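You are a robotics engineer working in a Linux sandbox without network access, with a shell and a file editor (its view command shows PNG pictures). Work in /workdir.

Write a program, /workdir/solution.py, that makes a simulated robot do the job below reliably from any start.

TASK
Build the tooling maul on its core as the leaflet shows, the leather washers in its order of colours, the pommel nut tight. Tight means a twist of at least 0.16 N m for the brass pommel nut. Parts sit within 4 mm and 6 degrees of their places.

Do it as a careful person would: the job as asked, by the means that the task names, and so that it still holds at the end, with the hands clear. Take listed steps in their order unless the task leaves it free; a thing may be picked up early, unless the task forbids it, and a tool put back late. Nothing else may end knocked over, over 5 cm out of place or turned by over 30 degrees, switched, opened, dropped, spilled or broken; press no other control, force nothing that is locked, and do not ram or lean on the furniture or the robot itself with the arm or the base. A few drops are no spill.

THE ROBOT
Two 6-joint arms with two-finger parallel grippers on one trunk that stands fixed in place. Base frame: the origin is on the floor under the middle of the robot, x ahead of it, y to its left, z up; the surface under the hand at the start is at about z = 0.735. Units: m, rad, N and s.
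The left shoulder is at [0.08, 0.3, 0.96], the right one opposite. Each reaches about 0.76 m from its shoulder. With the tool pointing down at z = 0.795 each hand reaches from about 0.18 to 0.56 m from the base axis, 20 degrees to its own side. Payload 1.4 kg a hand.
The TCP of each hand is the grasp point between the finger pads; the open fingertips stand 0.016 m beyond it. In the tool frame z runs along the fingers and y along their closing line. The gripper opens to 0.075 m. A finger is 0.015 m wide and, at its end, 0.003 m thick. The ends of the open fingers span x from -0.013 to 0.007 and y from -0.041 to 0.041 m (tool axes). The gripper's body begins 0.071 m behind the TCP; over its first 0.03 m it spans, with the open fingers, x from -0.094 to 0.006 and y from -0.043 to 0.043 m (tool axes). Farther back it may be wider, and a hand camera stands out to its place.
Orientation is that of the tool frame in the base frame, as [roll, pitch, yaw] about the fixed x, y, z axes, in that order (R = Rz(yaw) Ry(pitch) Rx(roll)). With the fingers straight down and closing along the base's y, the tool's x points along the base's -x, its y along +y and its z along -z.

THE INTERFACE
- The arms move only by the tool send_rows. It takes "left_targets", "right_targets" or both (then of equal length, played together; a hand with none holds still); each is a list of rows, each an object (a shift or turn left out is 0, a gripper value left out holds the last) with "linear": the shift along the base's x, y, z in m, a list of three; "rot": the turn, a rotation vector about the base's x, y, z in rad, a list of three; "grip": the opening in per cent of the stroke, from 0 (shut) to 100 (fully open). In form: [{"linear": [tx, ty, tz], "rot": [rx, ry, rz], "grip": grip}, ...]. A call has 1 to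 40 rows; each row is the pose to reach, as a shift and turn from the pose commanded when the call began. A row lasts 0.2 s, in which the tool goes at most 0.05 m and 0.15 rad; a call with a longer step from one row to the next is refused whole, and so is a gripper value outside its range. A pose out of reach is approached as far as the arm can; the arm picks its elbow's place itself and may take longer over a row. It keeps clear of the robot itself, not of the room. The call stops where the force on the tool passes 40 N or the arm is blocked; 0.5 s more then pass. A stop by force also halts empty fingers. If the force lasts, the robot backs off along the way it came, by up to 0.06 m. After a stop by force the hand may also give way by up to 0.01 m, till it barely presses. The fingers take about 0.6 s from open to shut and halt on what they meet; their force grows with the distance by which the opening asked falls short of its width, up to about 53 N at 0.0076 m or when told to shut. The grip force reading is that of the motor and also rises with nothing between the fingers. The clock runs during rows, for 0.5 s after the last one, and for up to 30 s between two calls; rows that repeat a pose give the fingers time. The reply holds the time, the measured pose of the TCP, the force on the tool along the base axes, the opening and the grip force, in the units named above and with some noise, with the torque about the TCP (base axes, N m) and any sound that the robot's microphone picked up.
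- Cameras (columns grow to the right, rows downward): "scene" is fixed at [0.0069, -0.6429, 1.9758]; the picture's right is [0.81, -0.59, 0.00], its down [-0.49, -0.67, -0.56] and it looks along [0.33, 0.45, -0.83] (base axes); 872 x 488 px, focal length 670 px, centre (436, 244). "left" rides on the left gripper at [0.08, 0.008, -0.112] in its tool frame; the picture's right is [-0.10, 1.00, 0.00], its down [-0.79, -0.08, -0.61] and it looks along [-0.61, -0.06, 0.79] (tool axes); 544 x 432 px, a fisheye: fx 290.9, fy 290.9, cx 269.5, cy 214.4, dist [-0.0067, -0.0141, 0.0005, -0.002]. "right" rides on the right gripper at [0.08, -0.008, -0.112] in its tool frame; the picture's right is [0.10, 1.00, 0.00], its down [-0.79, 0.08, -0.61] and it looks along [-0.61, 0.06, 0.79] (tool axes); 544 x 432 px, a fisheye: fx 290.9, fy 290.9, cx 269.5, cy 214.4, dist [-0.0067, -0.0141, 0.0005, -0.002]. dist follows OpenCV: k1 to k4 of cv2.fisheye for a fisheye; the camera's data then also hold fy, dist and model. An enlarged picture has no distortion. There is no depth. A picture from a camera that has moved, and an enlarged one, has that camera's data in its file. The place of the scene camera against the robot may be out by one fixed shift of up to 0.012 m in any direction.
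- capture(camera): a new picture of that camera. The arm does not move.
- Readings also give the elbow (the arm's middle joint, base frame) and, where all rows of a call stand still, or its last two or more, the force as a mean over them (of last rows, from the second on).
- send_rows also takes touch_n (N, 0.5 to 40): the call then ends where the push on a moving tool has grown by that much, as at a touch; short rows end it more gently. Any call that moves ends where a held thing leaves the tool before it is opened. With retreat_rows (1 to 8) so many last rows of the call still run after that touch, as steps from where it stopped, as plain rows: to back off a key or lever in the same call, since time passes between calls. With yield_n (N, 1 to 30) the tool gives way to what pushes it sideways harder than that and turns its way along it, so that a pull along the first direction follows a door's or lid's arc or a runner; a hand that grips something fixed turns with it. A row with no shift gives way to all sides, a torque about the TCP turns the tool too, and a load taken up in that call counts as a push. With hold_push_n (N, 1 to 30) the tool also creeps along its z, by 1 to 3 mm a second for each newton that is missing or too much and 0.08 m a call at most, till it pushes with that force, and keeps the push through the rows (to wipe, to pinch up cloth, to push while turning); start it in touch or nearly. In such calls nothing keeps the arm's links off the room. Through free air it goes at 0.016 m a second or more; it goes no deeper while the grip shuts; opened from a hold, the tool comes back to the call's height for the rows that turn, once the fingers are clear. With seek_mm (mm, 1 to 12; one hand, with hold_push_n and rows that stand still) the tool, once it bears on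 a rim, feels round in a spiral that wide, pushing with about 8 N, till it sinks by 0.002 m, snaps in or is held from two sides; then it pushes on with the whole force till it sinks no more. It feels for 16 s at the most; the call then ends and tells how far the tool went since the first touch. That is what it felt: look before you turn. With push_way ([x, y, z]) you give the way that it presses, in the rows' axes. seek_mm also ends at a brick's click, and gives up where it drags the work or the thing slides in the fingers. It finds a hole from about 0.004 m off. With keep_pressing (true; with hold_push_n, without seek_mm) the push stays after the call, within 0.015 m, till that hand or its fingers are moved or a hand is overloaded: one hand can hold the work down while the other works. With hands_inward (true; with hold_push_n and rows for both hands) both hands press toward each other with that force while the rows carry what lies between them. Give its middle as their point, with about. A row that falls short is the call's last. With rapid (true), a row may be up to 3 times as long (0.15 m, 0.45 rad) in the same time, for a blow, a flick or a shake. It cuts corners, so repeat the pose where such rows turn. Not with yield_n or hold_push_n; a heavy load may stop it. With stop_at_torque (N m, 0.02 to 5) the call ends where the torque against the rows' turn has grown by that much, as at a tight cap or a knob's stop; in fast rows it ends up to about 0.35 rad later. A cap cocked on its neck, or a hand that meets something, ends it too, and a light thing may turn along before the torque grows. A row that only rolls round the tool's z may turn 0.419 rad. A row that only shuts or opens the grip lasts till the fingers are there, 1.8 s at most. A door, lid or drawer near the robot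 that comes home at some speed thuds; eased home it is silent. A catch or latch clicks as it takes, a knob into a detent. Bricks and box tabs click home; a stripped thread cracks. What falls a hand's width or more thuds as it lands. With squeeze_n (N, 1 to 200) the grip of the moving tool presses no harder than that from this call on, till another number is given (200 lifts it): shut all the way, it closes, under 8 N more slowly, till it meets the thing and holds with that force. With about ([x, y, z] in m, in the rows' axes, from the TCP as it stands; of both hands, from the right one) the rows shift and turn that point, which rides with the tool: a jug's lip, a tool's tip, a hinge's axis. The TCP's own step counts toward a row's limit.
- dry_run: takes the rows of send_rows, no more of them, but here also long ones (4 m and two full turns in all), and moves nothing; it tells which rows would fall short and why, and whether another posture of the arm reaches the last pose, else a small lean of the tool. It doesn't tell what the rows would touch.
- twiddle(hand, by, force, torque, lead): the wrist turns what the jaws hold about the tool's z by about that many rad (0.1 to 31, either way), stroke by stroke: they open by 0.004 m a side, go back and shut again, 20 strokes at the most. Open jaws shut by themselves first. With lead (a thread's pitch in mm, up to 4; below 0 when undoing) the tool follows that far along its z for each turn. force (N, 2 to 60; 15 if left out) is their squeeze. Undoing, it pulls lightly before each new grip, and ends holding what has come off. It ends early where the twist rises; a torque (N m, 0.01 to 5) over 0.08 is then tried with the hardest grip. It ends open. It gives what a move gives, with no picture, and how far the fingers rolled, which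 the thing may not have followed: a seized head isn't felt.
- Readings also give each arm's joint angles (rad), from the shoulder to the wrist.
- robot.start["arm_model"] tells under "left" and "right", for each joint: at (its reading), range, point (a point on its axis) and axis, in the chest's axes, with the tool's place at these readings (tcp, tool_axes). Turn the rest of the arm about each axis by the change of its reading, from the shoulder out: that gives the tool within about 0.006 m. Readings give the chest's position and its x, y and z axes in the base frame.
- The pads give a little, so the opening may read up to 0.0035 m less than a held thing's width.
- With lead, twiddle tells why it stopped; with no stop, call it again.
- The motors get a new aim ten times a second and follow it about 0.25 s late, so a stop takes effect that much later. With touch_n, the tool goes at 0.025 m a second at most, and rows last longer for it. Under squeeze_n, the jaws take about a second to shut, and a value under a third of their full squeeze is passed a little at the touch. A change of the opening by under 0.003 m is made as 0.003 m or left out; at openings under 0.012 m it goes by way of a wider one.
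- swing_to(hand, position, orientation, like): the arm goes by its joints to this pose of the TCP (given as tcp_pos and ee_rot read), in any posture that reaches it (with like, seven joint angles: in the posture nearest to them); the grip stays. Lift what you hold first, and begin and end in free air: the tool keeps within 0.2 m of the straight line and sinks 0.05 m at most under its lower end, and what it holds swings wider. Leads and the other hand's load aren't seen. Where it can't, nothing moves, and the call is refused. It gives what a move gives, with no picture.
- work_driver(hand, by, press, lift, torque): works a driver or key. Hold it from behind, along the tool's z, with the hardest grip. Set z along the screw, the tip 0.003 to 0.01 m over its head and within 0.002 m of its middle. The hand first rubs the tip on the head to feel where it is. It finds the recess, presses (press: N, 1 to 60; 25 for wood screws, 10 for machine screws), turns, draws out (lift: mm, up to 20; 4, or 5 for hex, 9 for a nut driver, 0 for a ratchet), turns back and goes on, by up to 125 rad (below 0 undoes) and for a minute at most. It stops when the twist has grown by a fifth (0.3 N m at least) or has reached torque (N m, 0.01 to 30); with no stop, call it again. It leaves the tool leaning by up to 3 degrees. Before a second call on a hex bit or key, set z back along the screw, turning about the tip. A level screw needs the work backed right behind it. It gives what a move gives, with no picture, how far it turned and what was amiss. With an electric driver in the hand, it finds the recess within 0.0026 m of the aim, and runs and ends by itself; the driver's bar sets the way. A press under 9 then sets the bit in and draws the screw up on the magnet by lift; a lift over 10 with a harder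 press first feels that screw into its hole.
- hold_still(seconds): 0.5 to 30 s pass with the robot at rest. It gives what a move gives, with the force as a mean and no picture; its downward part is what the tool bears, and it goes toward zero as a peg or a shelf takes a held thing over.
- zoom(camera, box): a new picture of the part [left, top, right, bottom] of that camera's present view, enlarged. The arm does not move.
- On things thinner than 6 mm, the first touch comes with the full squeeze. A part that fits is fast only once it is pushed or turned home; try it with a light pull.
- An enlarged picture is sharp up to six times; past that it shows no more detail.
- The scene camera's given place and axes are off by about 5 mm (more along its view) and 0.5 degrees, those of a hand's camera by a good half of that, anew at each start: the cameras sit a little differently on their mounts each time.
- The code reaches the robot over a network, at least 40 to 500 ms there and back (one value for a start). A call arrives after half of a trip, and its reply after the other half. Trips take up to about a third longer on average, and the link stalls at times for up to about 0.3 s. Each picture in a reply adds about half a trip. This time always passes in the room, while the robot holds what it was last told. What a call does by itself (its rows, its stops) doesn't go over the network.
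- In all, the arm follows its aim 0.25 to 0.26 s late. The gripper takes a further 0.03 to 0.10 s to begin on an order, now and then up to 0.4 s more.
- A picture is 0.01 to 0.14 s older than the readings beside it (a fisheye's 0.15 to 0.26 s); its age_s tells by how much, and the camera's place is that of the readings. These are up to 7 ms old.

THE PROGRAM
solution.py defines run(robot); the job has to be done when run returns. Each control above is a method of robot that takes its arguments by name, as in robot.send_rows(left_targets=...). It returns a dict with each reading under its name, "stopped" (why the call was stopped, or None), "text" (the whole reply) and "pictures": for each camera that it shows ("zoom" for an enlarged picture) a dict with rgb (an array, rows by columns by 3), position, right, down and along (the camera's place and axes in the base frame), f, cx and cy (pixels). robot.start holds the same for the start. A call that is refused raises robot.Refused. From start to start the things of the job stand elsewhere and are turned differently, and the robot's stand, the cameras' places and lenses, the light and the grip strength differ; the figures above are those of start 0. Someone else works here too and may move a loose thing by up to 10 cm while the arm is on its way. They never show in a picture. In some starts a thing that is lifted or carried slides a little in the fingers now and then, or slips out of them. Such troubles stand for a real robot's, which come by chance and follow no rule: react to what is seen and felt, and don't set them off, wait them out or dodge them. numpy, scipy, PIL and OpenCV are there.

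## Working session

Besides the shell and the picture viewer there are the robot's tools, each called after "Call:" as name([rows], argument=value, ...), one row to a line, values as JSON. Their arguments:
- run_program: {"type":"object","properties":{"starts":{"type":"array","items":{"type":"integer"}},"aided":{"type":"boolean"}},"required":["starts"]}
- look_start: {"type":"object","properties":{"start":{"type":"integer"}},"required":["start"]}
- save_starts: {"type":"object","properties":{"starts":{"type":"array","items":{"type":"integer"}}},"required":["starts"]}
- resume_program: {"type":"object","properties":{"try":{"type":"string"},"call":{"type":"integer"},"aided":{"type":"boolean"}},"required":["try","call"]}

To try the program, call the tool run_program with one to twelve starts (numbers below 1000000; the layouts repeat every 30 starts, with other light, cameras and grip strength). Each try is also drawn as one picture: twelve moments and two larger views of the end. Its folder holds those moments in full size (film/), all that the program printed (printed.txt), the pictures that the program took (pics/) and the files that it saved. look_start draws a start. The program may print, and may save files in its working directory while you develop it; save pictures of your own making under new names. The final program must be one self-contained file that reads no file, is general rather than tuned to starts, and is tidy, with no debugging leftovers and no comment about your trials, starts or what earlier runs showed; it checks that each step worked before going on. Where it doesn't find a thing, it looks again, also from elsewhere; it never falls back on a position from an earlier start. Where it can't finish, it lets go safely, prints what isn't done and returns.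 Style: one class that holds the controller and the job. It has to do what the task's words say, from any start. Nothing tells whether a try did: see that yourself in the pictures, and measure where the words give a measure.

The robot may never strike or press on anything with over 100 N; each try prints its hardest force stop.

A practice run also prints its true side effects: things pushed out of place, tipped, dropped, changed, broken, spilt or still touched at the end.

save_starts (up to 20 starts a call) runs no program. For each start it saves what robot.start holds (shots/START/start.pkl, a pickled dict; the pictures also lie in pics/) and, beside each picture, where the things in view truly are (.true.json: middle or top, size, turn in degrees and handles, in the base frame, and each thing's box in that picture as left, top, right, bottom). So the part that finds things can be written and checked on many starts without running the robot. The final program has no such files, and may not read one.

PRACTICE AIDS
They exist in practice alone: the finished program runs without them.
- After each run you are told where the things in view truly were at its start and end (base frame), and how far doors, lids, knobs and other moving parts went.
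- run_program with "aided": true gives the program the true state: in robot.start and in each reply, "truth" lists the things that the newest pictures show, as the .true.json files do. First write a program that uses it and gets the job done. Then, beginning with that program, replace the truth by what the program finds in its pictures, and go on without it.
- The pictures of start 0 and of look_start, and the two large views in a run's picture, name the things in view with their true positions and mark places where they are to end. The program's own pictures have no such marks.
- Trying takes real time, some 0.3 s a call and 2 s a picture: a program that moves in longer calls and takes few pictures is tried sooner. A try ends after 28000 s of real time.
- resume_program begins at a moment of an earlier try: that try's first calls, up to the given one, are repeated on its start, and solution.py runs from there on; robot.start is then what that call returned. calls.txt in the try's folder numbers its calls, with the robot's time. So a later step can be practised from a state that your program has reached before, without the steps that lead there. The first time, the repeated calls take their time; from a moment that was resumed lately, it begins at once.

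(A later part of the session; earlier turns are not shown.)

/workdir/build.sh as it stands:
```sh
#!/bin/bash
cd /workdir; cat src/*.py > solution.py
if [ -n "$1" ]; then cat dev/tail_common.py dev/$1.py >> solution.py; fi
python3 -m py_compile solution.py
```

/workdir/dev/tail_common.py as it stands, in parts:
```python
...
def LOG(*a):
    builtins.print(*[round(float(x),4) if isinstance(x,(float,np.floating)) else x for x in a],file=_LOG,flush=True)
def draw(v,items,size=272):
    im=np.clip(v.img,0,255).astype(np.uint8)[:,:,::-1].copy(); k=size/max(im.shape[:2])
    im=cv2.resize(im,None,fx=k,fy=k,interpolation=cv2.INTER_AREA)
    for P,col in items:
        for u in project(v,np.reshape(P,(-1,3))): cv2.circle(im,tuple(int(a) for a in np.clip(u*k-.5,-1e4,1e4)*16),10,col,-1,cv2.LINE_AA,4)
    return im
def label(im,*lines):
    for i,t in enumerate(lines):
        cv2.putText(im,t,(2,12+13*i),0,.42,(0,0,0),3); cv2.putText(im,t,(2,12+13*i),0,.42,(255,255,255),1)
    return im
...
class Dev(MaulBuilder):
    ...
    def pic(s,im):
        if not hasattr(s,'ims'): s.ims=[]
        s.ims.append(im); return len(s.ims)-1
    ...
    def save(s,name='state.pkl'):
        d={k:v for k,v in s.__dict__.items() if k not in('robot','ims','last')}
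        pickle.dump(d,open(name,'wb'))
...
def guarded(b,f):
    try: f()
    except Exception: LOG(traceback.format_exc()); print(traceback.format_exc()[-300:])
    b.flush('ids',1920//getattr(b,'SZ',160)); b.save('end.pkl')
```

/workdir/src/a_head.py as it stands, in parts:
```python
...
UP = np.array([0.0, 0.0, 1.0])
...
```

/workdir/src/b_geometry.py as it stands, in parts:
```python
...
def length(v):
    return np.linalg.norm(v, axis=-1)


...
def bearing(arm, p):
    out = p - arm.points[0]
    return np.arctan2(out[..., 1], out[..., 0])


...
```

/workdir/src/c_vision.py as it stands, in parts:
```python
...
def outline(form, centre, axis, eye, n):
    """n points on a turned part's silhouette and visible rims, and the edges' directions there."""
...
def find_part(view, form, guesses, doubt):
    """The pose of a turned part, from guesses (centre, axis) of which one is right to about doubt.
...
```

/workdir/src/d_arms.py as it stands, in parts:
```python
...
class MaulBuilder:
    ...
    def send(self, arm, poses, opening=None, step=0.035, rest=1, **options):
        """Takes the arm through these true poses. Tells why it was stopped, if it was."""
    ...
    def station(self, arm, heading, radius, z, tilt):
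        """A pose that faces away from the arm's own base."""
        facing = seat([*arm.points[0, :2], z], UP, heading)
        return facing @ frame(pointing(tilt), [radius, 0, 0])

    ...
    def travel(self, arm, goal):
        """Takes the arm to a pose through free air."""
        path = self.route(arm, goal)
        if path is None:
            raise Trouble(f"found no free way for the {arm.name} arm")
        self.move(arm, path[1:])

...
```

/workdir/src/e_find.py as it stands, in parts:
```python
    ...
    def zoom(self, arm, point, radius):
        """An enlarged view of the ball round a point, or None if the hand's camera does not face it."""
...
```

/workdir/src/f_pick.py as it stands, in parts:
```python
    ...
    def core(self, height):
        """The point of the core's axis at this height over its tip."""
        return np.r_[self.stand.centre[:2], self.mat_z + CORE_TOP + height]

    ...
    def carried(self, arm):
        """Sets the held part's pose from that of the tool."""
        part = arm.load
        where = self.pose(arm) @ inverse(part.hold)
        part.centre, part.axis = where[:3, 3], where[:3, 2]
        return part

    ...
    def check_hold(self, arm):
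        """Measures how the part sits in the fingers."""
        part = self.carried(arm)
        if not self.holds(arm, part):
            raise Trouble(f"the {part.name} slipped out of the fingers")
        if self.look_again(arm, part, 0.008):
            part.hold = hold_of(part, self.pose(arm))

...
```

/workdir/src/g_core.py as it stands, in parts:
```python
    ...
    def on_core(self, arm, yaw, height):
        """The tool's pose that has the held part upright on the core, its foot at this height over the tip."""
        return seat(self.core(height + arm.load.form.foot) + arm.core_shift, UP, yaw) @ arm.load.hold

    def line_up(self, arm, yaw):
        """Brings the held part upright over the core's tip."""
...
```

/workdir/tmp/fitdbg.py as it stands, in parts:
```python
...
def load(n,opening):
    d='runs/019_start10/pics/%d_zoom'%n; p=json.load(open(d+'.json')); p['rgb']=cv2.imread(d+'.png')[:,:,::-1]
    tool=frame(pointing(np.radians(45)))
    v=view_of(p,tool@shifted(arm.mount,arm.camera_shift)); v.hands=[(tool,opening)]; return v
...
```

```bash
cd /workdir; cat src/f_pick.py src/g_core.py src/h_main.py; cat dev/tail_common.py dev/t_stack.py dev/t_nut1.py
```

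```text
    # ---- picking up

    def core(self, height):
        """The point of the core's axis at this height over its tip."""
        return np.r_[self.stand.centre[:2], self.mat_z + CORE_TOP + height]

    def over_core(self, arm, form, holds):
        """The tool's poses that hold a part clear over the core's tip, with the arm facing it."""
        return seat(self.core(form.reach + 0.012), UP, bearing(arm, self.core(0))) @ holds

    def usable(self, arm, form, holds):
        """For each hold, whether the arm can put a part so held on the core."""
        return posture(arm, shifted(self.over_core(arm, form, holds), UP * 0.01))[1]

    def clearance(self, arm, poses, opening, but=None):
        """The least room on the way down to each of these poses."""
        room = self.room(arm, poses, opening, but)
        for height in (0.02, HOVER):
            fine = room > 0
            if fine.any():
                room[fine] = np.minimum(room[fine], self.room(arm, above(poses[fine], height), opening, but))
        return room

    def plan_grasp(self, part):
        """The best arm, yaw and tilt for taking a part, preferring those with which it can go straight on the core.

        After a setback another yaw is preferred."""
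        grip, plans = GRIPS[part.kind], []
        tilts, turns = np.radians(np.arange(0, 71, 5)), np.radians(np.arange(-90, 91, 10))
        holds = planned_hold(part.kind, tilts)
        for arm in self.arms:
            usable = self.usable(arm, part.form, holds)
            yaws = bearing(arm, part.centre) + turns
            grasps = (seat(part.centre, part.axis, yaws)[:, None] @ holds).reshape(-1, 4, 4)
            room = self.clearance(arm, grasps, 2 * (part.form.radius + grip.spare), but=part)
            for i in np.flatnonzero(room > 0):
                y, t = divmod(i, len(tilts))
                cost = (abs(tilts[t] - grip.tilt) * 2 + (turns[y] - 0.6 * np.sin(2 * (self.setbacks // 2))) ** 2
                        + 0.003 / (room[i] + 0.001) + 10 * (not usable[t]) + length((part.centre - arm.points[0])[:2]))
                plans.append(Rec(cost=cost, part=part, arm=arm, yaw=yaws[y], hold=holds[t], room=room[i], tilt=tilts[t]))
        return min(plans, key=lambda plan: plan.cost, default=None)

    def look_again(self, arm, part, doubt):
        """Corrects a part's pose by a close look. Tells whether it was there."""
        view = self.zoom(arm, part.centre, part.form.reach + doubt)
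        seen = view and find_part(view, part.form, [(part.centre, part.axis)], doubt)
        self.debug_again(view, part, seen)
        if not seen or seen.score < 0.3:
            return False
        part.centre, part.axis = seen.centre, seen.axis
        return True

    def carried(self, arm):
        """Sets the held part's pose from that of the tool."""
        part = arm.load
        where = self.pose(arm) @ inverse(part.hold)
        part.centre, part.axis = where[:3, 3], where[:3, 2]
        return part

    def holds(self, arm, part):
        return abs(arm.opening - 2 * part.form.radius + 0.001) < 0.004

    def check_hold(self, arm):
        """Measures how the part sits in the fingers."""
        part = self.carried(arm)
        if not self.holds(arm, part):
            raise Trouble(f"the {part.name} slipped out of the fingers")
        if self.look_again(arm, part, 0.008):
            part.hold = hold_of(part, self.pose(arm))

    def forget(self, part):
        self.parts = [other for other in self.parts if other is not part]

    def pick(self, plan):
        arm, part = plan.arm, plan.part
        grip = GRIPS[part.kind]
        self.log("PICK", part.name, part.centre, arm.name, np.degrees([plan.yaw - bearing(arm, part.centre), plan.tilt]), plan.room, plan.cost)

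        def grasp():
            return seat(part.centre, part.axis, plan.yaw) @ plan.hold

        self.park(self.other(arm))
        self.grip(arm, 2 * (part.form.radius + grip.spare))
        self.travel(arm, above(grasp(), HOVER))
        view = self.zoom(arm, part.centre, part.form.reach + 0.012)
        seen = view and self.recognise(view, part.kind, [(part.centre, part.axis)], 0.012)
        if not seen or seen.name != part.name:
            self.forget(part)
            raise Trouble(f"the {part.name} is no longer where it was")
        part.centre, part.axis = seen.centre, seen.axis
        self.look_for_more(arm, part.centre, 0.08)
        if self.clearance(arm, grasp()[None], arm.opening, but=part)[0] < -0.003:
            raise Trouble(f"there is no room to take the {part.name} as planned")
        self.settle(arm, above(grasp(), 0.012), 0.001)
        if not self.look_again(arm, part, 0.005):
            raise Trouble(f"lost sight of the {part.name}")
        self.move(arm, [grasp()], step=0.003)
        self.look_again(arm, part, 0.004)
        part.hold = hold_of(part, self.pose(arm))
        self.log("hold error", (difference(part.hold, plan.hold)[0] * 1e3), np.degrees(difference(part.hold, plan.hold)[1]))
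        self.grip(arm, 0, squeeze_n=grip.squeeze)
        if not self.holds(arm, part):
            raise Trouble(f"the fingers missed the {part.name}")
        self.forget(part)
        arm.load = part
        self.settle(arm, above(self.pose(arm), 0.04), 0.003)
        self.check_hold(arm)
        self.log("hold error", (difference(part.hold, plan.hold)[0] * 1e3), np.degrees(difference(part.hold, plan.hold)[1]))

    def let_go(self, arm):
        """Opens the fingers a little, where the tool is."""
        part, arm.load, arm.lead = self.carried(arm), None, np.zeros((2, 3))
        self.send(arm, [self.pose(arm)], 2 * (part.form.radius + GRIPS[part.kind].spare), rest=3)
        return part

    def put_down(self, arm):
        """Lays the held part flat on the nearest roomy place of the mat."""
        part = self.carried(arm)
        grid = np.mgrid[-0.08:0.081:0.02, -0.28:0.281:0.02, 0:1].reshape(3, -1).T
        spots = apply(self.mat.frame, grid) + UP * part.form.foot
        posts = self.posts(None)
        free = (length(spots[:, None, :2] - posts[:, :2]) - posts[:, 2]).min(1) - part.form.radius
        out = length((spots - arm.points[0])[:, :2])
        cost = length(spots - part.centre) * 0.1 - np.minimum(free, 0.04) + np.maximum(np.abs(out - 0.45) - 0.1, 0)
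        spots = spots[np.argsort(cost)[:40]]
        poses = seat(spots, UP, bearing(arm, spots)) @ part.hold
        arm.load = None
        fine = self.clearance(arm, shifted(poses, UP * 0.004), 2 * (part.form.radius + GRIPS[part.kind].spare)) > 0
        arm.load = part
        if not fine.any():
            raise Trouble(f"found no place to put the {part.name} down")
        goal = poses[fine.argmax()]
        self.log("PUT DOWN", spots[fine.argmax()])
        self.travel(arm, above(goal, HOVER))
        self.settle(arm, above(goal, 0.012), 0.002)
        self.send(arm, [above(goal, -0.001)], step=0.003)
        self.parts.append(self.let_go(arm))
        self.move(arm, [above(self.pose(arm), HOVER)], step=0.015)

    def fetch(self, name):
        """Takes a part of this name, held so that it can go on the core. Gives the arm that has it."""
        for _ in range(4):
            self.search(name)
            plans = [plan for part in self.parts if part.name == name and (plan := self.plan_grasp(part))]
            if not plans:
                raise Trouble(f"cannot get at the {name}")
            plan = min(plans, key=lambda plan: plan.cost)
            self.pick(plan)
            if self.usable(plan.arm, plan.part.form, plan.part.hold[None])[0]:
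                return plan.arm
            self.put_down(plan.arm)
        raise Trouble(f"got no good hold on the {name}")

    # ---- putting on the core

    def watch_core(self, arm, z):
        """Puts a hand where its camera has a side view of the core at this height."""
        out = self.core(0) - arm.points[0]
        self.travel(arm, self.station(arm, bearing(arm, self.core(0)), length(out[:2]) - 0.17, z + 0.01, 0.85))
        if arm.opening < 0.045:
            self.grip(arm, 0.06)

    def core_in(self, view, side):
        """How far to the side of its known place the core shows in a view."""
        heights = np.linspace(max(self.stack_top() - self.core(0)[2] + 0.003, -0.04), -0.004, 24)
        radii = np.interp(heights, *CORE_RADII)[:, None]
        axis = self.core(0) + heights[:, None] * UP
        points, tangents = np.vstack([axis - radii * side, axis + radii * side]), np.tile(UP, (48, 1))
        shift = slide(view, [(points, tangents)], 0.006, 0.0004)[1][0] @ side
        for reach in (0.001, 0.0006):
            step, score = snap([find_edges(view, points + shift * side, tangents, [side], reach)], [0.01])
            shift += step[0]
        self.debug_core(view, points + shift * side, shift, score)
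        return shift

    def sight_over_core(self, arm):
        """Measures with the cameras of both hands how the held part sits, and how far its foot is beside the core."""
        part = self.carried(arm)
        low, high = self.core(-0.03), part.centre + part.form.top * UP
        radius = max(length(high - low) / 2, part.form.radius) + 0.008
        sides, answers = [], []
        for hand in (arm, self.other(arm)):
            view = self.zoom(hand, (low + high) / 2, radius)
            side = unit(np.cross(UP, self.core(0) - view.pos))
            fit = find_part(view, part.form, [(part.centre, part.axis)], 0.006)
            foot = fit.centre - part.form.foot * fit.axis - self.core(0)
            sides.append(side[:2])
            answers.append([foot @ side - self.core_in(view, side), fit.axis @ side])
            self.debug_views([view], part, fit)
            if hand is arm:
                part.centre = fit.centre
        miss, lean = np.c_[np.linalg.solve(sides, answers).T, [0, 0]]
        self.log("lean", np.degrees(lean[:2]), np.degrees(part.axis[:2]))
        part.axis = unit(UP + lean)
        part.hold = hold_of(part, self.pose(arm))
        return miss

    def on_core(self, arm, yaw, height):
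        """The tool's pose that has the held part upright on the core, its foot at this height over the tip."""
        return seat(self.core(height + arm.load.form.foot) + arm.core_shift, UP, yaw) @ arm.load.hold

    def line_up(self, arm, yaw):
        """Brings the held part upright over the core's tip."""
        part = arm.load
        for _ in range(6):
            self.settle(arm, self.on_core(arm, yaw, 0.008), 0.001)
            miss = self.sight_over_core(arm)
            arm.core_shift = (part.centre - part.form.foot * part.axis - miss - self.core(0)) * [1, 1, 0]
            self.log("line up", miss * 1e3, arm.core_shift * 1e3, arm.lead[0] * 1e3)
            if length(miss) < 0.0013 and angle(part.axis, UP) < 0.035:
                return
        raise Trouble(f"could not line the {part.name} up with the core")

    def bring_over_core(self, arm):
        self.travel(arm, self.over_core(arm, arm.load.form, arm.load.hold))
        self.check_hold(arm)
        self.watch_core(self.other(arm), self.core(0)[2])

    def thread(self, arm):
        """Puts the held part on the core, takes it down as far as the hand can go, and lets it slide home."""
        part, yaw = arm.load, bearing(arm, self.core(0))
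        self.bring_over_core(arm)
        self.line_up(arm, yaw)
        self.move(arm, [self.on_core(arm, yaw, -0.01)], step=0.005)
        miss = self.sight_over_core(arm)
        depth = self.core(part.form.foot)[2] - part.centre[2]
        self.log("entered", depth * 1e3, miss * 1e3, np.degrees(angle(part.axis, UP)))
        if depth < 0.005 or length(miss) > 0.004:
            self.move(arm, [shifted(self.pose(arm), UP * 0.025)], step=0.01)
            raise Trouble(f"the {part.name} did not go on the core")
        balls = apply(part.hold, HAND_BALLS[:, :3]) + UP * part.form.foot
        over = length(balls[:, :2]) < HAND_BALLS[:, 3] + 0.009
        home = self.stack_top() - self.core(0)[2]
        lowest = (0.006 + HAND_BALLS[over, 3] - balls[over, 2]).max(initial=home + 0.002)
        self.log("lowest", lowest, home)
        if lowest < -0.012:
            self.send(arm, [self.on_core(arm, yaw, lowest)], step=0.01, touch_n=15)
        self.let_go(arm)
        part.centre, part.axis = self.core(home + part.form.foot), UP
        self.built.append(part)
        self.move(arm, [shifted(self.pose(arm), turn(UP * yaw) @ [-0.07, 0, 0.02])], step=0.02)
        self.look_again(arm, part, 0.004)

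    # ---- the job

    def recover(self):
        """Frees both hands after a setback."""
        for arm in self.arms:
            if arm.load and not self.holds(arm, arm.load):
                arm.load = None
            if arm.load:
                self.put_down(arm)
                continue
            arm.lead = np.zeros((2, 3))
            self.send(arm, [self.pose(arm)], max(arm.opening + 0.01, 0.045), rest=3)
            low = self.mat_z + 0.09 - self.pose(arm)[2, 3]
            if low > 0:
                self.send(arm, [above(self.pose(arm), low)], step=0.015)

    def build(self, count=len(LEAFLET)):
        while len(self.built) < count:
            try:
                arm = self.fetch(LEAFLET[len(self.built)])
                self.thread(arm)
                self.setbacks = 0
                self.log("BUILT", len(self.built), "call", self.calls, "cpu", time.process_time())
            except Trouble as trouble:
                self.log("TROUBLE", trouble)
                self.setbacks += 1
                if self.setbacks > 5:
                    raise
                self.recover()

# ======== DEV ========
import pickle, time, traceback, builtins
np.set_printoptions(precision=4,suppress=True,linewidth=220)
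_LOG=open('log.txt','w')
def LOG(*a):
    builtins.print(*[round(float(x),4) if isinstance(x,(float,np.floating)) else x for x in a],file=_LOG,flush=True)
def draw(v,items,size=272):
    im=np.clip(v.img,0,255).astype(np.uint8)[:,:,::-1].copy(); k=size/max(im.shape[:2])
    im=cv2.resize(im,None,fx=k,fy=k,interpolation=cv2.INTER_AREA)
    for P,col in items:
        for u in project(v,np.reshape(P,(-1,3))): cv2.circle(im,tuple(int(a) for a in np.clip(u*k-.5,-1e4,1e4)*16),10,col,-1,cv2.LINE_AA,4)
    return im
def label(im,*lines):
    for i,t in enumerate(lines):
        cv2.putText(im,t,(2,12+13*i),0,.42,(0,0,0),3); cv2.putText(im,t,(2,12+13*i),0,.42,(255,255,255),1)
    return im
def grid(ims,cols,path):
    if not ims: return
    H=max(i.shape[0] for i in ims);W=max(i.shape[1] for i in ims)
    ims=[np.pad(i,((0,H-i.shape[0]),(0,W-i.shape[1]),(0,0))) for i in ims]
    ims+=[ims[0]*0]*(-len(ims)%cols)
    cv2.imwrite(path,np.vstack([np.hstack(ims[i:i+cols]) for i in range(0,len(ims),cols)]))
class Dev(MaulBuilder):
    VERB=True
    def log(s,*a): LOG(*a)
    def pic(s,im):
        if not hasattr(s,'ims'): s.ims=[]
        s.ims.append(im); return len(s.ims)-1
    def flush(s,name,cols=12):
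        ims=getattr(s,'ims',[]); n=cols*max(1,1300//getattr(s,'SZ',160))
        for k in range(0,len(ims),n): grid(ims[k:k+n],cols,f'{name}{k//n}.jpg')
        s.ims=[]
    def debug_fit(s,view,kind,name,f,colour,holed):
        ok=f.score>.42 and holed and length(colour-COLOURS[name])<.35; n=-1
        if f.score>.33: n=s.pic(label(draw(view,[(outline(SHAPES[kind],f.centre,f.axis,view.pos,40)[0],(0,255,0) if ok else (0,0,255))],getattr(s,'SZ',160)),f'{len(getattr(s,"ims",[]))} {name} {f.score:.2f} {"H"*int(holed)}'))
        if n>=0: LOG('fit',n,name,'OK' if ok else '--',f.centre.round(4),f'{f.score:.2f} z{(f.centre[2]-SHAPES[kind].foot-s.mat_z)*1e3:.1f} t{np.degrees(angle(f.axis,UP)):.1f}',colour.round(2),holed)
    def debug_again(s,view,part,f):
        if not view: return LOG('again: no view')
        n=s.pic(label(draw(view,[(in_sight(view,*outline(part.form,f.centre,f.axis,view.pos,60))[0],(0,255,0))],getattr(s,'SZ',160))[::-1,::-1].copy(),f'{len(getattr(s,"ims",[]))} {part.name} {f.score:.2f}'))
        LOG('again',n,part.name,f.centre.round(4),'d',((f.centre-part.centre)*1e3).round(1),np.degrees(angle(f.axis,part.axis)).round(1),'tilt',np.degrees(angle(f.axis,UP)).round(1),round(f.score,2))
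    def debug_survey(s):
        LOG('calib',*[np.r_[np.degrees(a.offsets[:6]),a.offsets[6:]*1e3].round(1) for a in s.arms],s.mat_z,len(s.parts),s.stand and s.stand.centre,s.mat and (s.mat.frame[:2,3],s.mat.half),'cpu',round(time.process_time(),1))
    def note(s,r):
        s.last=r
        if r is not s.robot.start: s.calls=getattr(s,'calls',0)+1
        return super().note(r)
    def debug_core(s,view,P,shift,score):
        view.dbg=P; LOG('core',round(shift*1e3,2),round(score,2))
    def debug_views(s,views,part,f):
        for v in views: n=s.pic(label(draw(v,[(in_sight(v,*outline(part.form,f.centre,f.axis,v.pos,60))[0],(0,255,0)),(v.dbg[::2],(255,0,255))],getattr(s,'SZ',160))[::-1,::-1].copy(),f'{len(getattr(s,"ims",[]))} {part.name} {f.score:.2f}'))
        LOG('views',n,part.name,((f.centre-part.centre)*1e3).round(1),np.degrees(angle(f.axis,part.axis)).round(1),round(f.score,2))
    def debug_send(s,arm,stopped):
        if 1:
            d=difference(arm.read,arm.command)
            if s.VERB or stopped: LOG('  send',s.calls,arm.name[0],s.pose(arm)[:3,3].round(4),'err',(d[0]*1e3).round(1),np.degrees(d[1]).round(1),'F',arm.force,'M',s.last[arm.name+'_wrist_torque'],'w',arm.opening,'t',s.last['time_s'],stopped or '')
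        if 'sound' in s.last or 'heard' in s.last['text'] or 'microphone' in s.last['text']: LOG('SOUND',s.last['text'][-300:])
    def save(s,name='state.pkl'):
        d={k:v for k,v in s.__dict__.items() if k not in('robot','ims','last')}
        pickle.dump(d,open(name,'wb'))
    @classmethod
    def load(c,robot,path):
        s=c.__new__(c); s.__dict__.update(pickle.load(open(path,'rb'))); s.robot=robot; s.note(robot.start); s.setbacks=0
        for a in s.arms: a.lead=getattr(a,'lead',np.zeros((2,3))); a.core_shift=getattr(a,'core_shift',np.zeros(3))
        for p in s.parts+s.built+[a.load for a in s.arms if a.load]: p.form=SHAPES[p.kind]
        return s
def guarded(b,f):
    try: f()
    except Exception: LOG(traceback.format_exc()); print(traceback.format_exc()[-300:])
    b.flush('ids',1920//getattr(b,'SZ',160)); b.save('end.pkl')
def run(robot):
    b=Dev(robot)
    def job():
        b.find_cameras(); b.survey(); b.flush('survey'); b.save(); LOG('SAVED at call',b.calls); b.SZ=240
        for p in b.parts: LOG('part',p.name,p.centre,round(np.degrees(angle(p.axis,UP))),p.n,p.score)
        b.build(18)
        LOG(b.last['text'], list(b.last))
    guarded(b,job)
def run(robot):
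    b=Dev.load(robot,'/workdir/runs/019_start10/end.pkl'); b.SZ=480
    def job():
        arm=b.fetch('nut')
        b.bring_over_core(arm)
        yaw=bearing(arm,b.core(0))
        b.settle(arm,b.on_core(arm,yaw,0.008),0.001)
        LOG(b.sight_over_core(arm))
        for h in b.arms:
            v=b.zoom(h,arm.load.centre,0.026); pickle.dump((v,arm.load),open(f'nut_{h.name}.pkl','wb'))
        LOG('CALLS',b.calls)
    guarded(b,job)
```

```bash
cd /workdir; ls runs/020_start10 runs/020_start10/film; tail -20 runs/020_start10/log.txt; tail -5 runs/020_start10/calls.txt; cat runs/020_start10/printed.txt | tail; ls runs
```

```text
runs/020_start10:
calls.txt
end.pkl
film
film.png
ids0.jpg
log.txt
nut_left.pkl
nut_right.pkl
pics
printed.txt
solution.py

runs/020_start10/film:
00_0s.png
01_44s.png
02_80s.png
03_133s.png
04_220s.png
05_308s.png
06_479s.png
07_633s.png
08_785s.png
09_970s.png
10_1135s.png
11_1340s.png
  send 1208 r [0.3956 0.0077 0.7657] err [ 1.  -0.2  1.2] [-0.1  0.  -0.1] F [-2.7 -1.3  2.1] M [-0.04, -0.03, -0.01] w 0.0507 t 1323.2 
again 2 nut [0.3998 0.0123 0.7581] d [0.3 0.4 0.2] 0.3 tilt 1.0 0.44
hold error [ 0.9376 -0.3968  1.0231] [ 0.0062 -0.6281 -0.    ]
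  send 1210 r [0.395  0.0079 0.765 ] err [ 0.5 -0.   0.4] [-0.1  0.2 -0.2] F [ 0.2 -0.6  2.6] M [-0.01, 0.02, 0.01] w 0.0355 t 1325.0 
  send 1211 r [0.3911 0.0044 0.7994] err [-4.6 -3.6 -5.9] [-1.3  0.9 -0.1] F [ 0.  -0.3 -4.9] M [-0.01, -0.07, 0.01] w 0.0355 t 1326.6 
  send 1212 r [0.3949 0.0058 0.8037] err [-3.8 -4.2 -5.6] [-1.3  1.2 -0.1] F [-0.5  0.7 -3.6] M [-0.03, 0.0, -0.02] w 0.0355 t 1327.7 
again 3 nut [0.3956 0.0053 0.7991] d [-3.4 -5.   3.1] 3.0 tilt 2.6 0.42
hold error [ 7.0938  0.9697 -2.0374] [0.0231 2.4009 0.0005]
  send 1214 r [ 0.4965 -0.0423  1.0276] err [-4.9 -3.2 -5.1] [-0.7  1.4 -0.1] F [ 0.9  0.7 -0.1] M [-0.08, 0.07, -0.01] w 0.0355 t 1332.8 
again 4 nut [ 0.5003 -0.0407  1.0222] d [ 3.3  2.4 -0.8] 2.5 tilt 2.2 0.31
  send 1216 l [0.3629 0.0625 1.    ] err [-2.   0.5 -1.1] [ 0.1  0.6 -0.2] F [-3.6  2.6 -1.9] M [0.0, 0.06, -0.01] w 0.0474 t 1336.7 
  send 1217 r [ 0.4955 -0.0428  1.0161] err [-2.9 -2.2 -3.8] [-0.3  1.1 -0.1] F [-4.7 -2.9 -3. ] M [0.08, -0.04, 0.02] w 0.0355 t 1338.1 
  send 1218 r [ 0.4953 -0.0431  1.0161] err [-3.  -2.5 -3.8] [-0.3  1.2 -0.1] F [-3.8 -3.4 -3.7] M [0.03, -0.01, -0.01] w 0.0355 t 1339.1 
core 0.02 0.5
views 5 nut [ 0.7  2.1 -1. ] 2.6 0.39
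core 0.41 0.2
views 6 nut [ 3.2 -8.9 -0.9] 6.0 0.78
lean [5.7122 2.8773] [ 0.2946 -0.2697]
[-0.0048 -0.0003  0.    ]
CALLS 1222
1218 1339.1 s send_rows
1219 1339.2 s zoom
1220 1339.4 s zoom
1221 1339.7 s zoom
1222 1339.8 s zoom
002_start1
004_start6
005_start6
006_start6
007_start6
008_start10
008_start13
008_start6
009_start0
009_start22
009_start24
009_start6
010_start0
011_start0
011_start10
011_start6
012_start6
013_start6
014_start6
015_start6
016_start6
017_start6
018_start10
019_start10
020_start10
```

View /workdir/runs/020_start10/film.png

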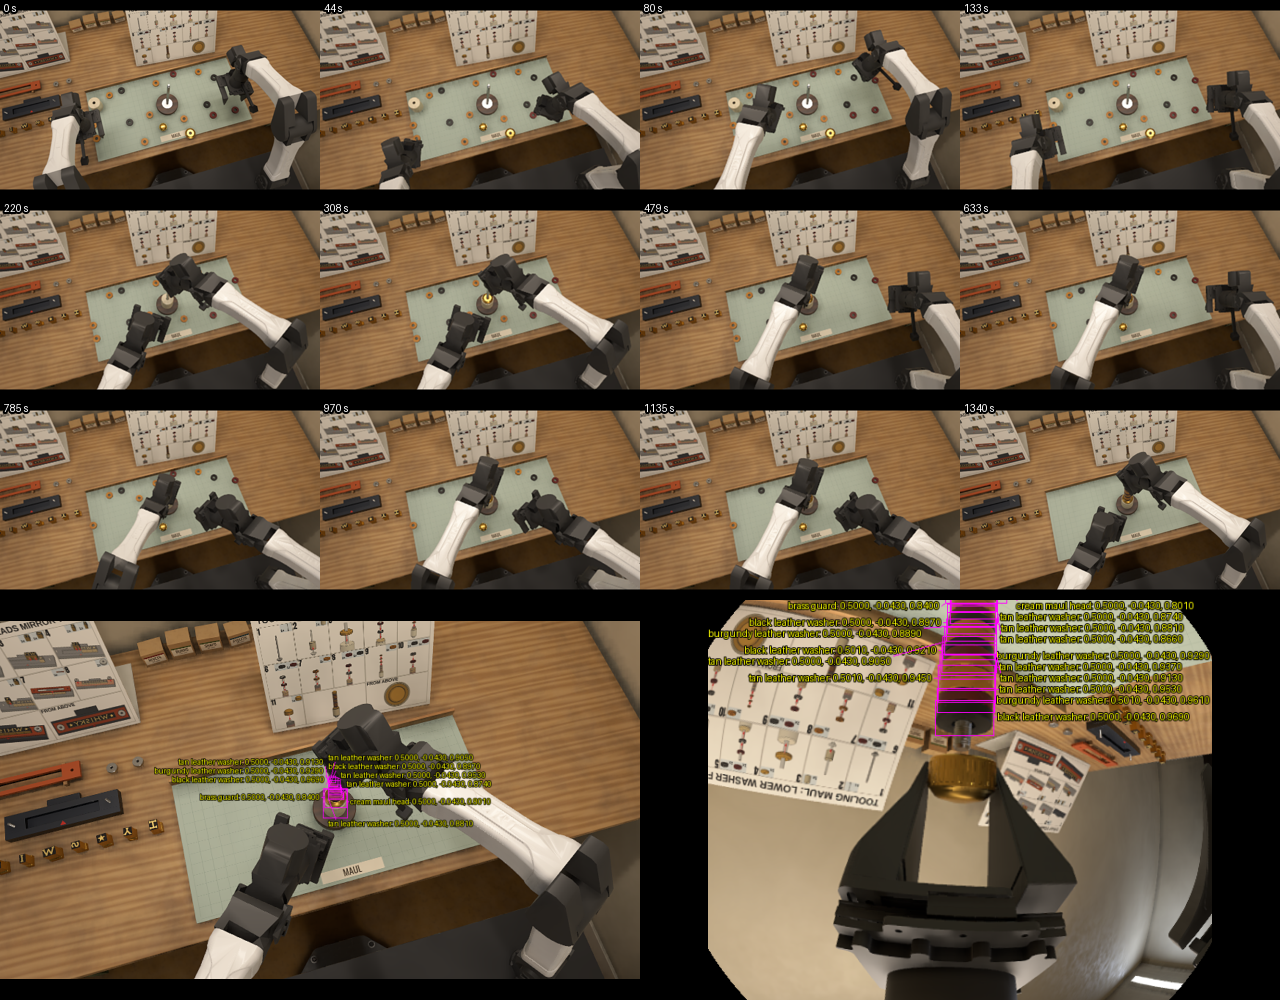

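View /workdir/runs/020_start10/ids0.jpg

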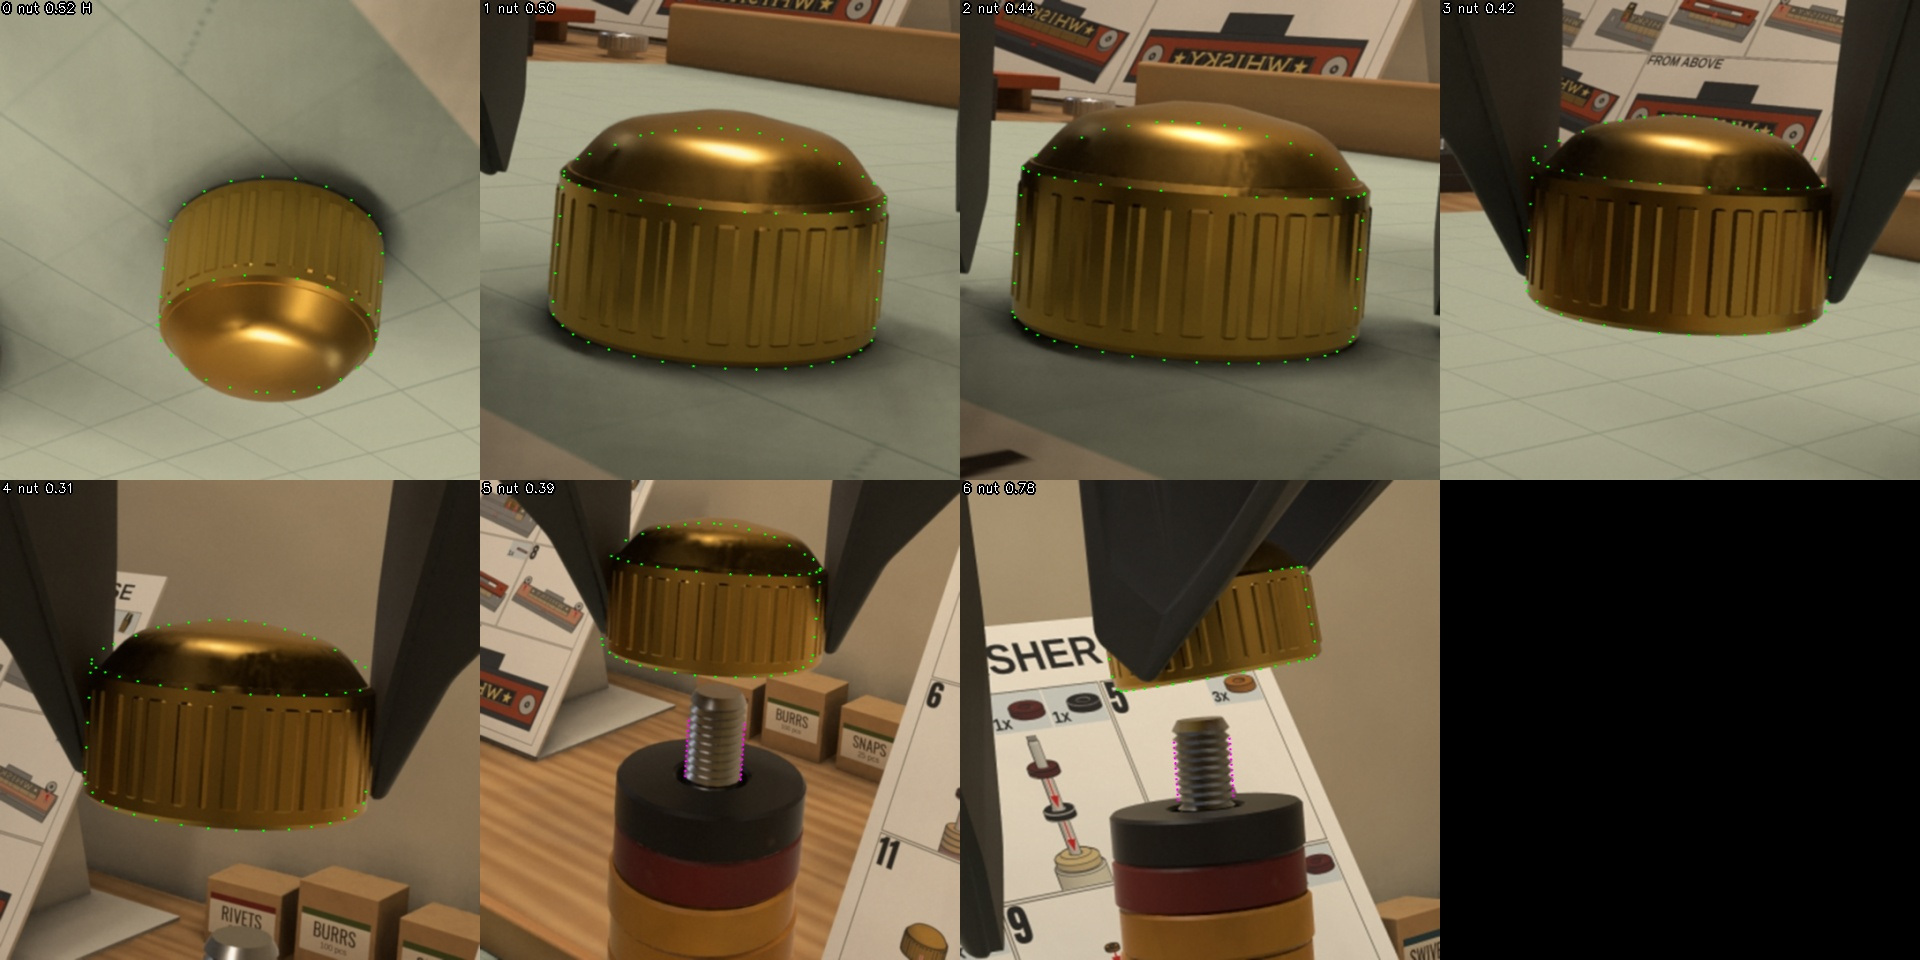

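```bash
cd /workdir; cat > dev/t_nut2.py <<'E'
def run(robot):
    b=Dev.load(robot,'/workdir/runs/020_start10/end.pkl'); b.SZ=320
    arm=b.arms[1]; obs=b.arms[0]; nut=arm.load
    def look(tag,hands):
        for h in hands:
            v=b.zoom(h,b.core(0.0),0.04)
            if v is None: LOG('no view',h.name); continue
            top=b.built[-1]
            f=find_part(v,nut.form,[(nut.centre,UP)],0.008); w=find_part(v,top.form,[(top.centre,UP)],0.006)
            b.pic(label(draw(v,[(outline(nut.form,f.centre,f.axis,v.pos,50)[0],(0,255,0)),(outline(top.form,w.centre,w.axis,v.pos,50)[0],(255,0,255))],b.SZ)[::-1,::-1].copy(),tag))
            LOG(tag,h.name,'nut',((f.centre-b.core(0))*1e3).round(1),np.degrees(f.axis[:2]).round(1),round(f.score,2),'top',((w.centre-b.core(0))*1e3).round(1),np.degrees(w.axis[:2]).round(1),round(w.score,2))
    def arc(y0,y1,h,**o):
        return b.send(arm,[b.on_core(arm,y,h) for y in np.linspace(y0,y1,int(abs(y1-y0)/0.1)+2)[1:]],**o)
    def job():
        b.check_hold(arm)
        y0=bearing(arm,b.core(0))
        arc(y0,y0+1.0,0.012)
        b.line_up(arm,y0+1.0)
        LOG('lined up',b.calls); b.save()
        for h in (0.002,-0.002,-0.005,-0.008):
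            b.send(arm,[b.on_core(arm,y0+1.0,h)],step=0.003); b.carried(arm); look(f'down {h}',b.arms)
        out=b.core(0)-obs.points[0]
        b.travel(obs,b.station(obs,bearing(obs,b.core(0))+0.15,length(out[:2])-0.26,1.0,0.85))
        for y in (0.5,0,-0.5,-1.0):
            arc(y0+y+0.5,y0+y,-0.008); b.carried(arm); look(f'turn {y}',[arm])
        for h in (-0.004,0.0,0.004):
            b.send(arm,[b.on_core(arm,y0-1.0,h)],step=0.003); b.carried(arm); look(f'up {h}',[arm])
        LOG('CALLS',b.calls)
    guarded(b,job)
E
./build.sh t_nut2
```

```text
(no output)
```

Call:
resume_program(try="020_start10", call=1222)

```text
start 10: the program ran to its end; ended at 1373 s after 41 calls; force stops 0; side effects: maul pommel is still touched; picture: runs/021_start10/film.png
truly, at the start (base frame, m): cream maul head middle [0.579, 0.283, 0.777], turned 81.0 degrees; brass guard middle [0.337, -0.107, 0.75], turned 14.0 degrees; black leather washer middle [0.631, 0.154, 0.748], turned -124.0 degrees; burgundy leather washer middle [0.532, -0.407, 0.748], turned 76.0 degrees; tan leather washer middle [0.429, 0.314, 0.748], turned -120.0 degrees; tan leather washer middle [0.626, -0.244, 0.748], turned -43.0 degrees; tan leather washer middle [0.494, 0.318, 0.748], turned -3.0 degrees; burgundy leather washer middle [0.648, -0.118, 0.748], turned 8.0 degrees; black leather washer middle [0.463, 0.151, 0.748], turned -116.0 degrees; tan leather washer middle [0.473, 0.051, 0.748], turned -139.0 degrees; tan leather washer middle [0.411, -0.1, 0.748], turned 142.0 degrees; black leather washer middle [0.575, -0.31, 0.748], turned -138.0 degrees; burgundy leather washer middle [0.391, -0.239, 0.748], turned 134.0 degrees; tan leather washer middle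 [0.622, 0.216, 0.748], turned 112.0 degrees; tan leather washer middle [0.623, -0.02, 0.748], turned -152.0 degrees; tan leather washer middle [0.356, 0.105, 0.748], turned 29.0 degrees
truly, at the end (base frame, m): cream maul head middle [0.499, -0.041, 0.802], turned 14.0 degrees; brass guard middle [0.498, -0.04, 0.841], turned 10.0 degrees; black leather washer middle [0.495, -0.035, 0.969], turned -151.0 degrees; burgundy leather washer middle [0.495, -0.035, 0.961], turned 140.0 degrees; tan leather washer middle [0.497, -0.038, 0.874], turned 167.0 degrees; tan leather washer middle [0.495, -0.036, 0.937], turned -19.0 degrees; tan leather washer middle [0.494, -0.035, 0.953], turned -60.0 degrees; burgundy leather washer middle [0.495, -0.036, 0.929], turned 31.0 degrees; black leather washer middle [0.496, -0.037, 0.898], turned -134.0 degrees; tan leather washer middle [0.496, -0.038, 0.882], turned -148.0 degrees; tan leather washer middle [0.497, -0.039, 0.866], turned 143.0 degrees; black leather washer middle [0.496, -0.037, 0.922], turned -106.0 degrees; burgundy leather washer middle [0.496, -0.038, 0.89], turned 154.0 degrees; tan leather washer middle [0.496, -0.037, 0.914], turned 75.0 degrees; tan leather washer middle [0.496, -0.036, 0.945], turned -150.0 degrees; tan leather washer middle [0.496, -0.037, 0.906], turned -1.0 degrees
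```

```bash
cd /workdir; cat runs/021_start10/log.txt | cut -c1-220
```

```text
again 0 nut [ 0.5021 -0.0393  1.0093] d [ 2.6  0.1 -0.3] 0.9 tilt 5.7 0.63
  send 1224 r [ 0.5016 -0.051   1.0229] err [ 0.2 -3.5 -2.4] [-0.9  0.4 -0.7] F [-6.3 -1.7 -4.5] M [-0.03, -0.08, -0.01] w 0.0355 t 1343.2 
  send 1225 r [ 0.5001 -0.0512  1.0172] err [-1.4 -3.7 -4.3] [-1.2  1.  -0.6] F [5.5 2.1 0.4] M [0.01, 0.07, -0.01] w 0.0355 t 1344.2 
  send 1226 r [ 0.4994 -0.0504  1.0153] err [-0.7 -3.5 -6.1] [-1.5  0.8 -0.9] F [ 7.4  0.9 -0.2] M [-0.07, 0.05, -0.04] w 0.0355 t 1345.2 
  send 1227 r [ 0.4985 -0.0507  1.0176] err [-0.7 -3.8 -5.2] [-1.4  0.6 -0.9] F [ 5.7  1.5 -0.4] M [-0.03, -0.02, -0.01] w 0.0355 t 1346.3 
core -2.95 0.47
views 1 nut [ 0.6 -2.1  0.1] 0.3 0.71
core 0.64 0.21
views 2 nut [ 3.9 -9.9  0.2] 0.6 0.79
lean [-0.2456  1.0033] [-0.3856  0.3525]
line up [-1.7775 -7.0925  0.    ] [2.7976 5.0874 0.    ] [1.1883 3.5102 5.3498]
  send 1230 r [ 0.4995 -0.0452  1.019 ] err [-2.  -4.8 -3.6] [-1.2  0.6 -0.7] F [-5.4 -2.7 -2.9] M [-0.03, -0.04, 0.0] w 0.0355 t 1347.8 
  send 1231 r [ 0.5001 -0.044   1.0179] err [-2.  -4.5 -3.4] [-1.2  0.6 -0.7] F [-3.3 -0.8 -3.2] M [-0.07, 0.01, 0.01] w 0.0355 t 1348.8 
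core -2.31 0.42
views 3 nut [-0.2  0.1  0.1] 0.9 0.73
core 0.55 0.19
views 4 nut [  4.2 -11.1   0.9] 0.4 0.84
lean [-0.4546  0.1176] [-0.395   0.2036]
line up [ 0.3952 -1.486   0.    ] [2.0344 6.5852 0.    ] [1.823  4.3871 4.0325]
  send 1234 r [ 0.5006 -0.0425  1.0179] err [-1.  -4.3 -3.2] [-1.1  0.5 -0.7] F [ 0.  -0.7 -0.3] M [-0.03, 0.0, 0.0] w 0.0355 t 1350.3 
core -2.23 0.4
views 5 nut [-0.  -0.1 -0.2] 0.8 0.72
core 0.5 0.21
views 6 nut [-2.9 -4.4  1.3] 0.2 0.45
lean [-0.4976 -0.2243] [-0.5181  0.0564]
line up [0.932  0.7774 0.    ] [1.9472 5.9175 0.    ] [1.823  4.3871 4.0325]
lined up 1236
  send 1237 r [ 0.5002 -0.0418  1.0137] err [-1.4 -3.  -1.7] [-0.9  0.7 -0.4] F [-4.8 -2.  -2.9] M [0.01, -0.04, -0.02] w 0.0355 t 1352.2 
down 0.002 left nut [ 7.7 -4.8 17.1] [ 0.2 -0.1] 0.83 top [  1.1  -0.2 -19.8] [0.1 0.7] 0.71
down 0.002 right nut [ 2.6  7.1 16.6] [-0.3 -0.6] 0.69 top [  2.4   3.5 -20. ] [ 0.  -0.5] 0.65
  send 1240 r [ 0.4992 -0.0418  1.0087] err [-2.3 -2.9 -2.8] [-1.1  1.1 -0.4] F [3.7 0.1 0.6] M [-0.01, 0.0, 0.0] w 0.0355 t 1354.0 
down -0.002 left nut [ 6.7 -4.5 11.7] [0.5 0.1] 0.82 top [  1.1  -0.  -19.8] [0.1 0.7] 0.69
down -0.002 right nut [ 1.4  7.4 11.5] [ 0.1 -0.6] 0.68 top [  2.1   3.7 -19.7] [ 0.  -0.6] 0.66
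  send 1243 r [ 0.4996 -0.0417  1.0041] err [-1.9 -2.8 -4.4] [-1.2  1.  -0.4] F [6.7 0.4 2.6] M [-0.12, 0.0, 0.01] w 0.0355 t 1355.6 
down -0.005 left nut [ 6.9 -4.2  6.7] [0.5 0.5] 0.81 top [  1.3  -0.1 -19.8] [0.2 0.7] 0.67
down -0.005 right nut [1.7 7.5 7.1] [ 0. -0.] 0.72 top [  2.1   3.8 -19.3] [ 0.1 -0.6] 0.6
  send 1246 r [ 0.4991 -0.0415  1.0037] err [-2.4 -2.7 -1.7] [-0.9  0.8 -0.4] F [6.7 0.7 4. ] M [-0.15, 0.13, -0.03] w 0.0355 t 1357.2 
down -0.008 left nut [ 6.4 -3.9  6.7] [0.3 0.7] 0.85 top [  1.    0.2 -19.8] [0.1 0.8] 0.68
down -0.008 right nut [1.3 7.7 6.6] [-0.1  0.1] 0.67 top [  1.7   4.  -19.7] [ 0.1 -0.5] 0.62
  send 1249 l [0.3196 0.1548 0.9999] err [ 1.   0.4 -0.2] [ 0.1 -0.1 -0.1] F [-0.5 -0.4  0.2] M [-0.05, -0.03, -0.05] w 0.0474 t 1359.5 
  send 1250 r [ 0.4975 -0.0389  1.0041] err [-1.2 -1.3 -1.3] [-0.4  0.2  0.3] F [6.6 1.1 2.9] M [-0.1, 0.13, -0.01] w 0.0355 t 1361.5 
turn 0.5 right nut [ 3.4 10.5  7. ] [-0.   0.5] 0.68 top [  0.7   4.5 -26.8] [0.1 0.8] 0.35
  send 1252 r [ 0.4972 -0.0379  1.0041] err [ 0.6 -2.9 -1.2] [-0.5  0.1  0.1] F [-1.2 -2.3 -3.2] M [0.06, -0.14, 0.06] w 0.0355 t 1363.7 
turn 0 right nut [5.9 9.1 7.2] [0.4 0.3] 0.63 top [  1.8   5.9 -18.7] [-0.1 -0.2] 0.59
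  send 1254 r [ 0.495  -0.0364  1.0044] err [-1.1 -4.5 -1. ] [-1.1  0.4  0. ] F [1.4 0.1 2.3] M [-0.08, 0.08, 0.06] w 0.0355 t 1366.1 
turn -0.5 right nut [5.1 6.9 7.1] [-0.1  0.1] 0.71 top [  0.6   6.2 -18.8] [-0.7 -0. ] 0.6
  send 1256 r [ 0.4951 -0.034   1.0046] err [-2.1 -5.2 -0.8] [-1.   0.7  0.2] F [-3.5 -5.6 -4.6] M [-0.08, -0.04, 0.05] w 0.0355 t 1368.5 
turn -1.0 right nut [4.7 5.6 7.3] [-0.3  0.1] 0.69 top [  0.7   7.1 -18.5] [-0.9  0.3] 0.62
  send 1258 r [ 0.4947 -0.0332  1.0051] err [-2.3 -4.3 -4.3] [-0.9  1.   0.2] F [-4.  -7.  -6.3] M [-0.06, -0.17, 0.04] w 0.0355 t 1370.0 
up -0.004 right nut [4.  6.7 8. ] [-0.6  0.3] 0.67 top [ -3.2   6.7 -17.3] [1.8 3.2] 0.28
  send 1260 r [ 0.4931 -0.0322  1.0062] err [-3.8 -3.1 -7.4] [-0.7  1.7  0.3] F [-3.6 -6.7 -8.1] M [-0.01, -0.18, 0.02] w 0.0355 t 1371.5 
up 0.0 right nut [2.3 7.7 8.8] [-1.2  0.6] 0.72 top [ -5.    6.8 -16.6] [2.2 3.9] 0.23
  send 1262 r [ 0.4911 -0.0309  1.0071] err [ -5.7  -1.8 -10.5] [-0.5  2.7  0.6] F [ -4.8  -7.  -11.5] M [0.05, -0.19, -0.01] w 0.0355 t 1373.0 
up 0.004 right nut [0.3 9.2 9.5] [-1.8  1.1] 0.69 top [ -6.4   6.8 -17. ] [6.3 3.9] 0.24
CALLS 1263
```

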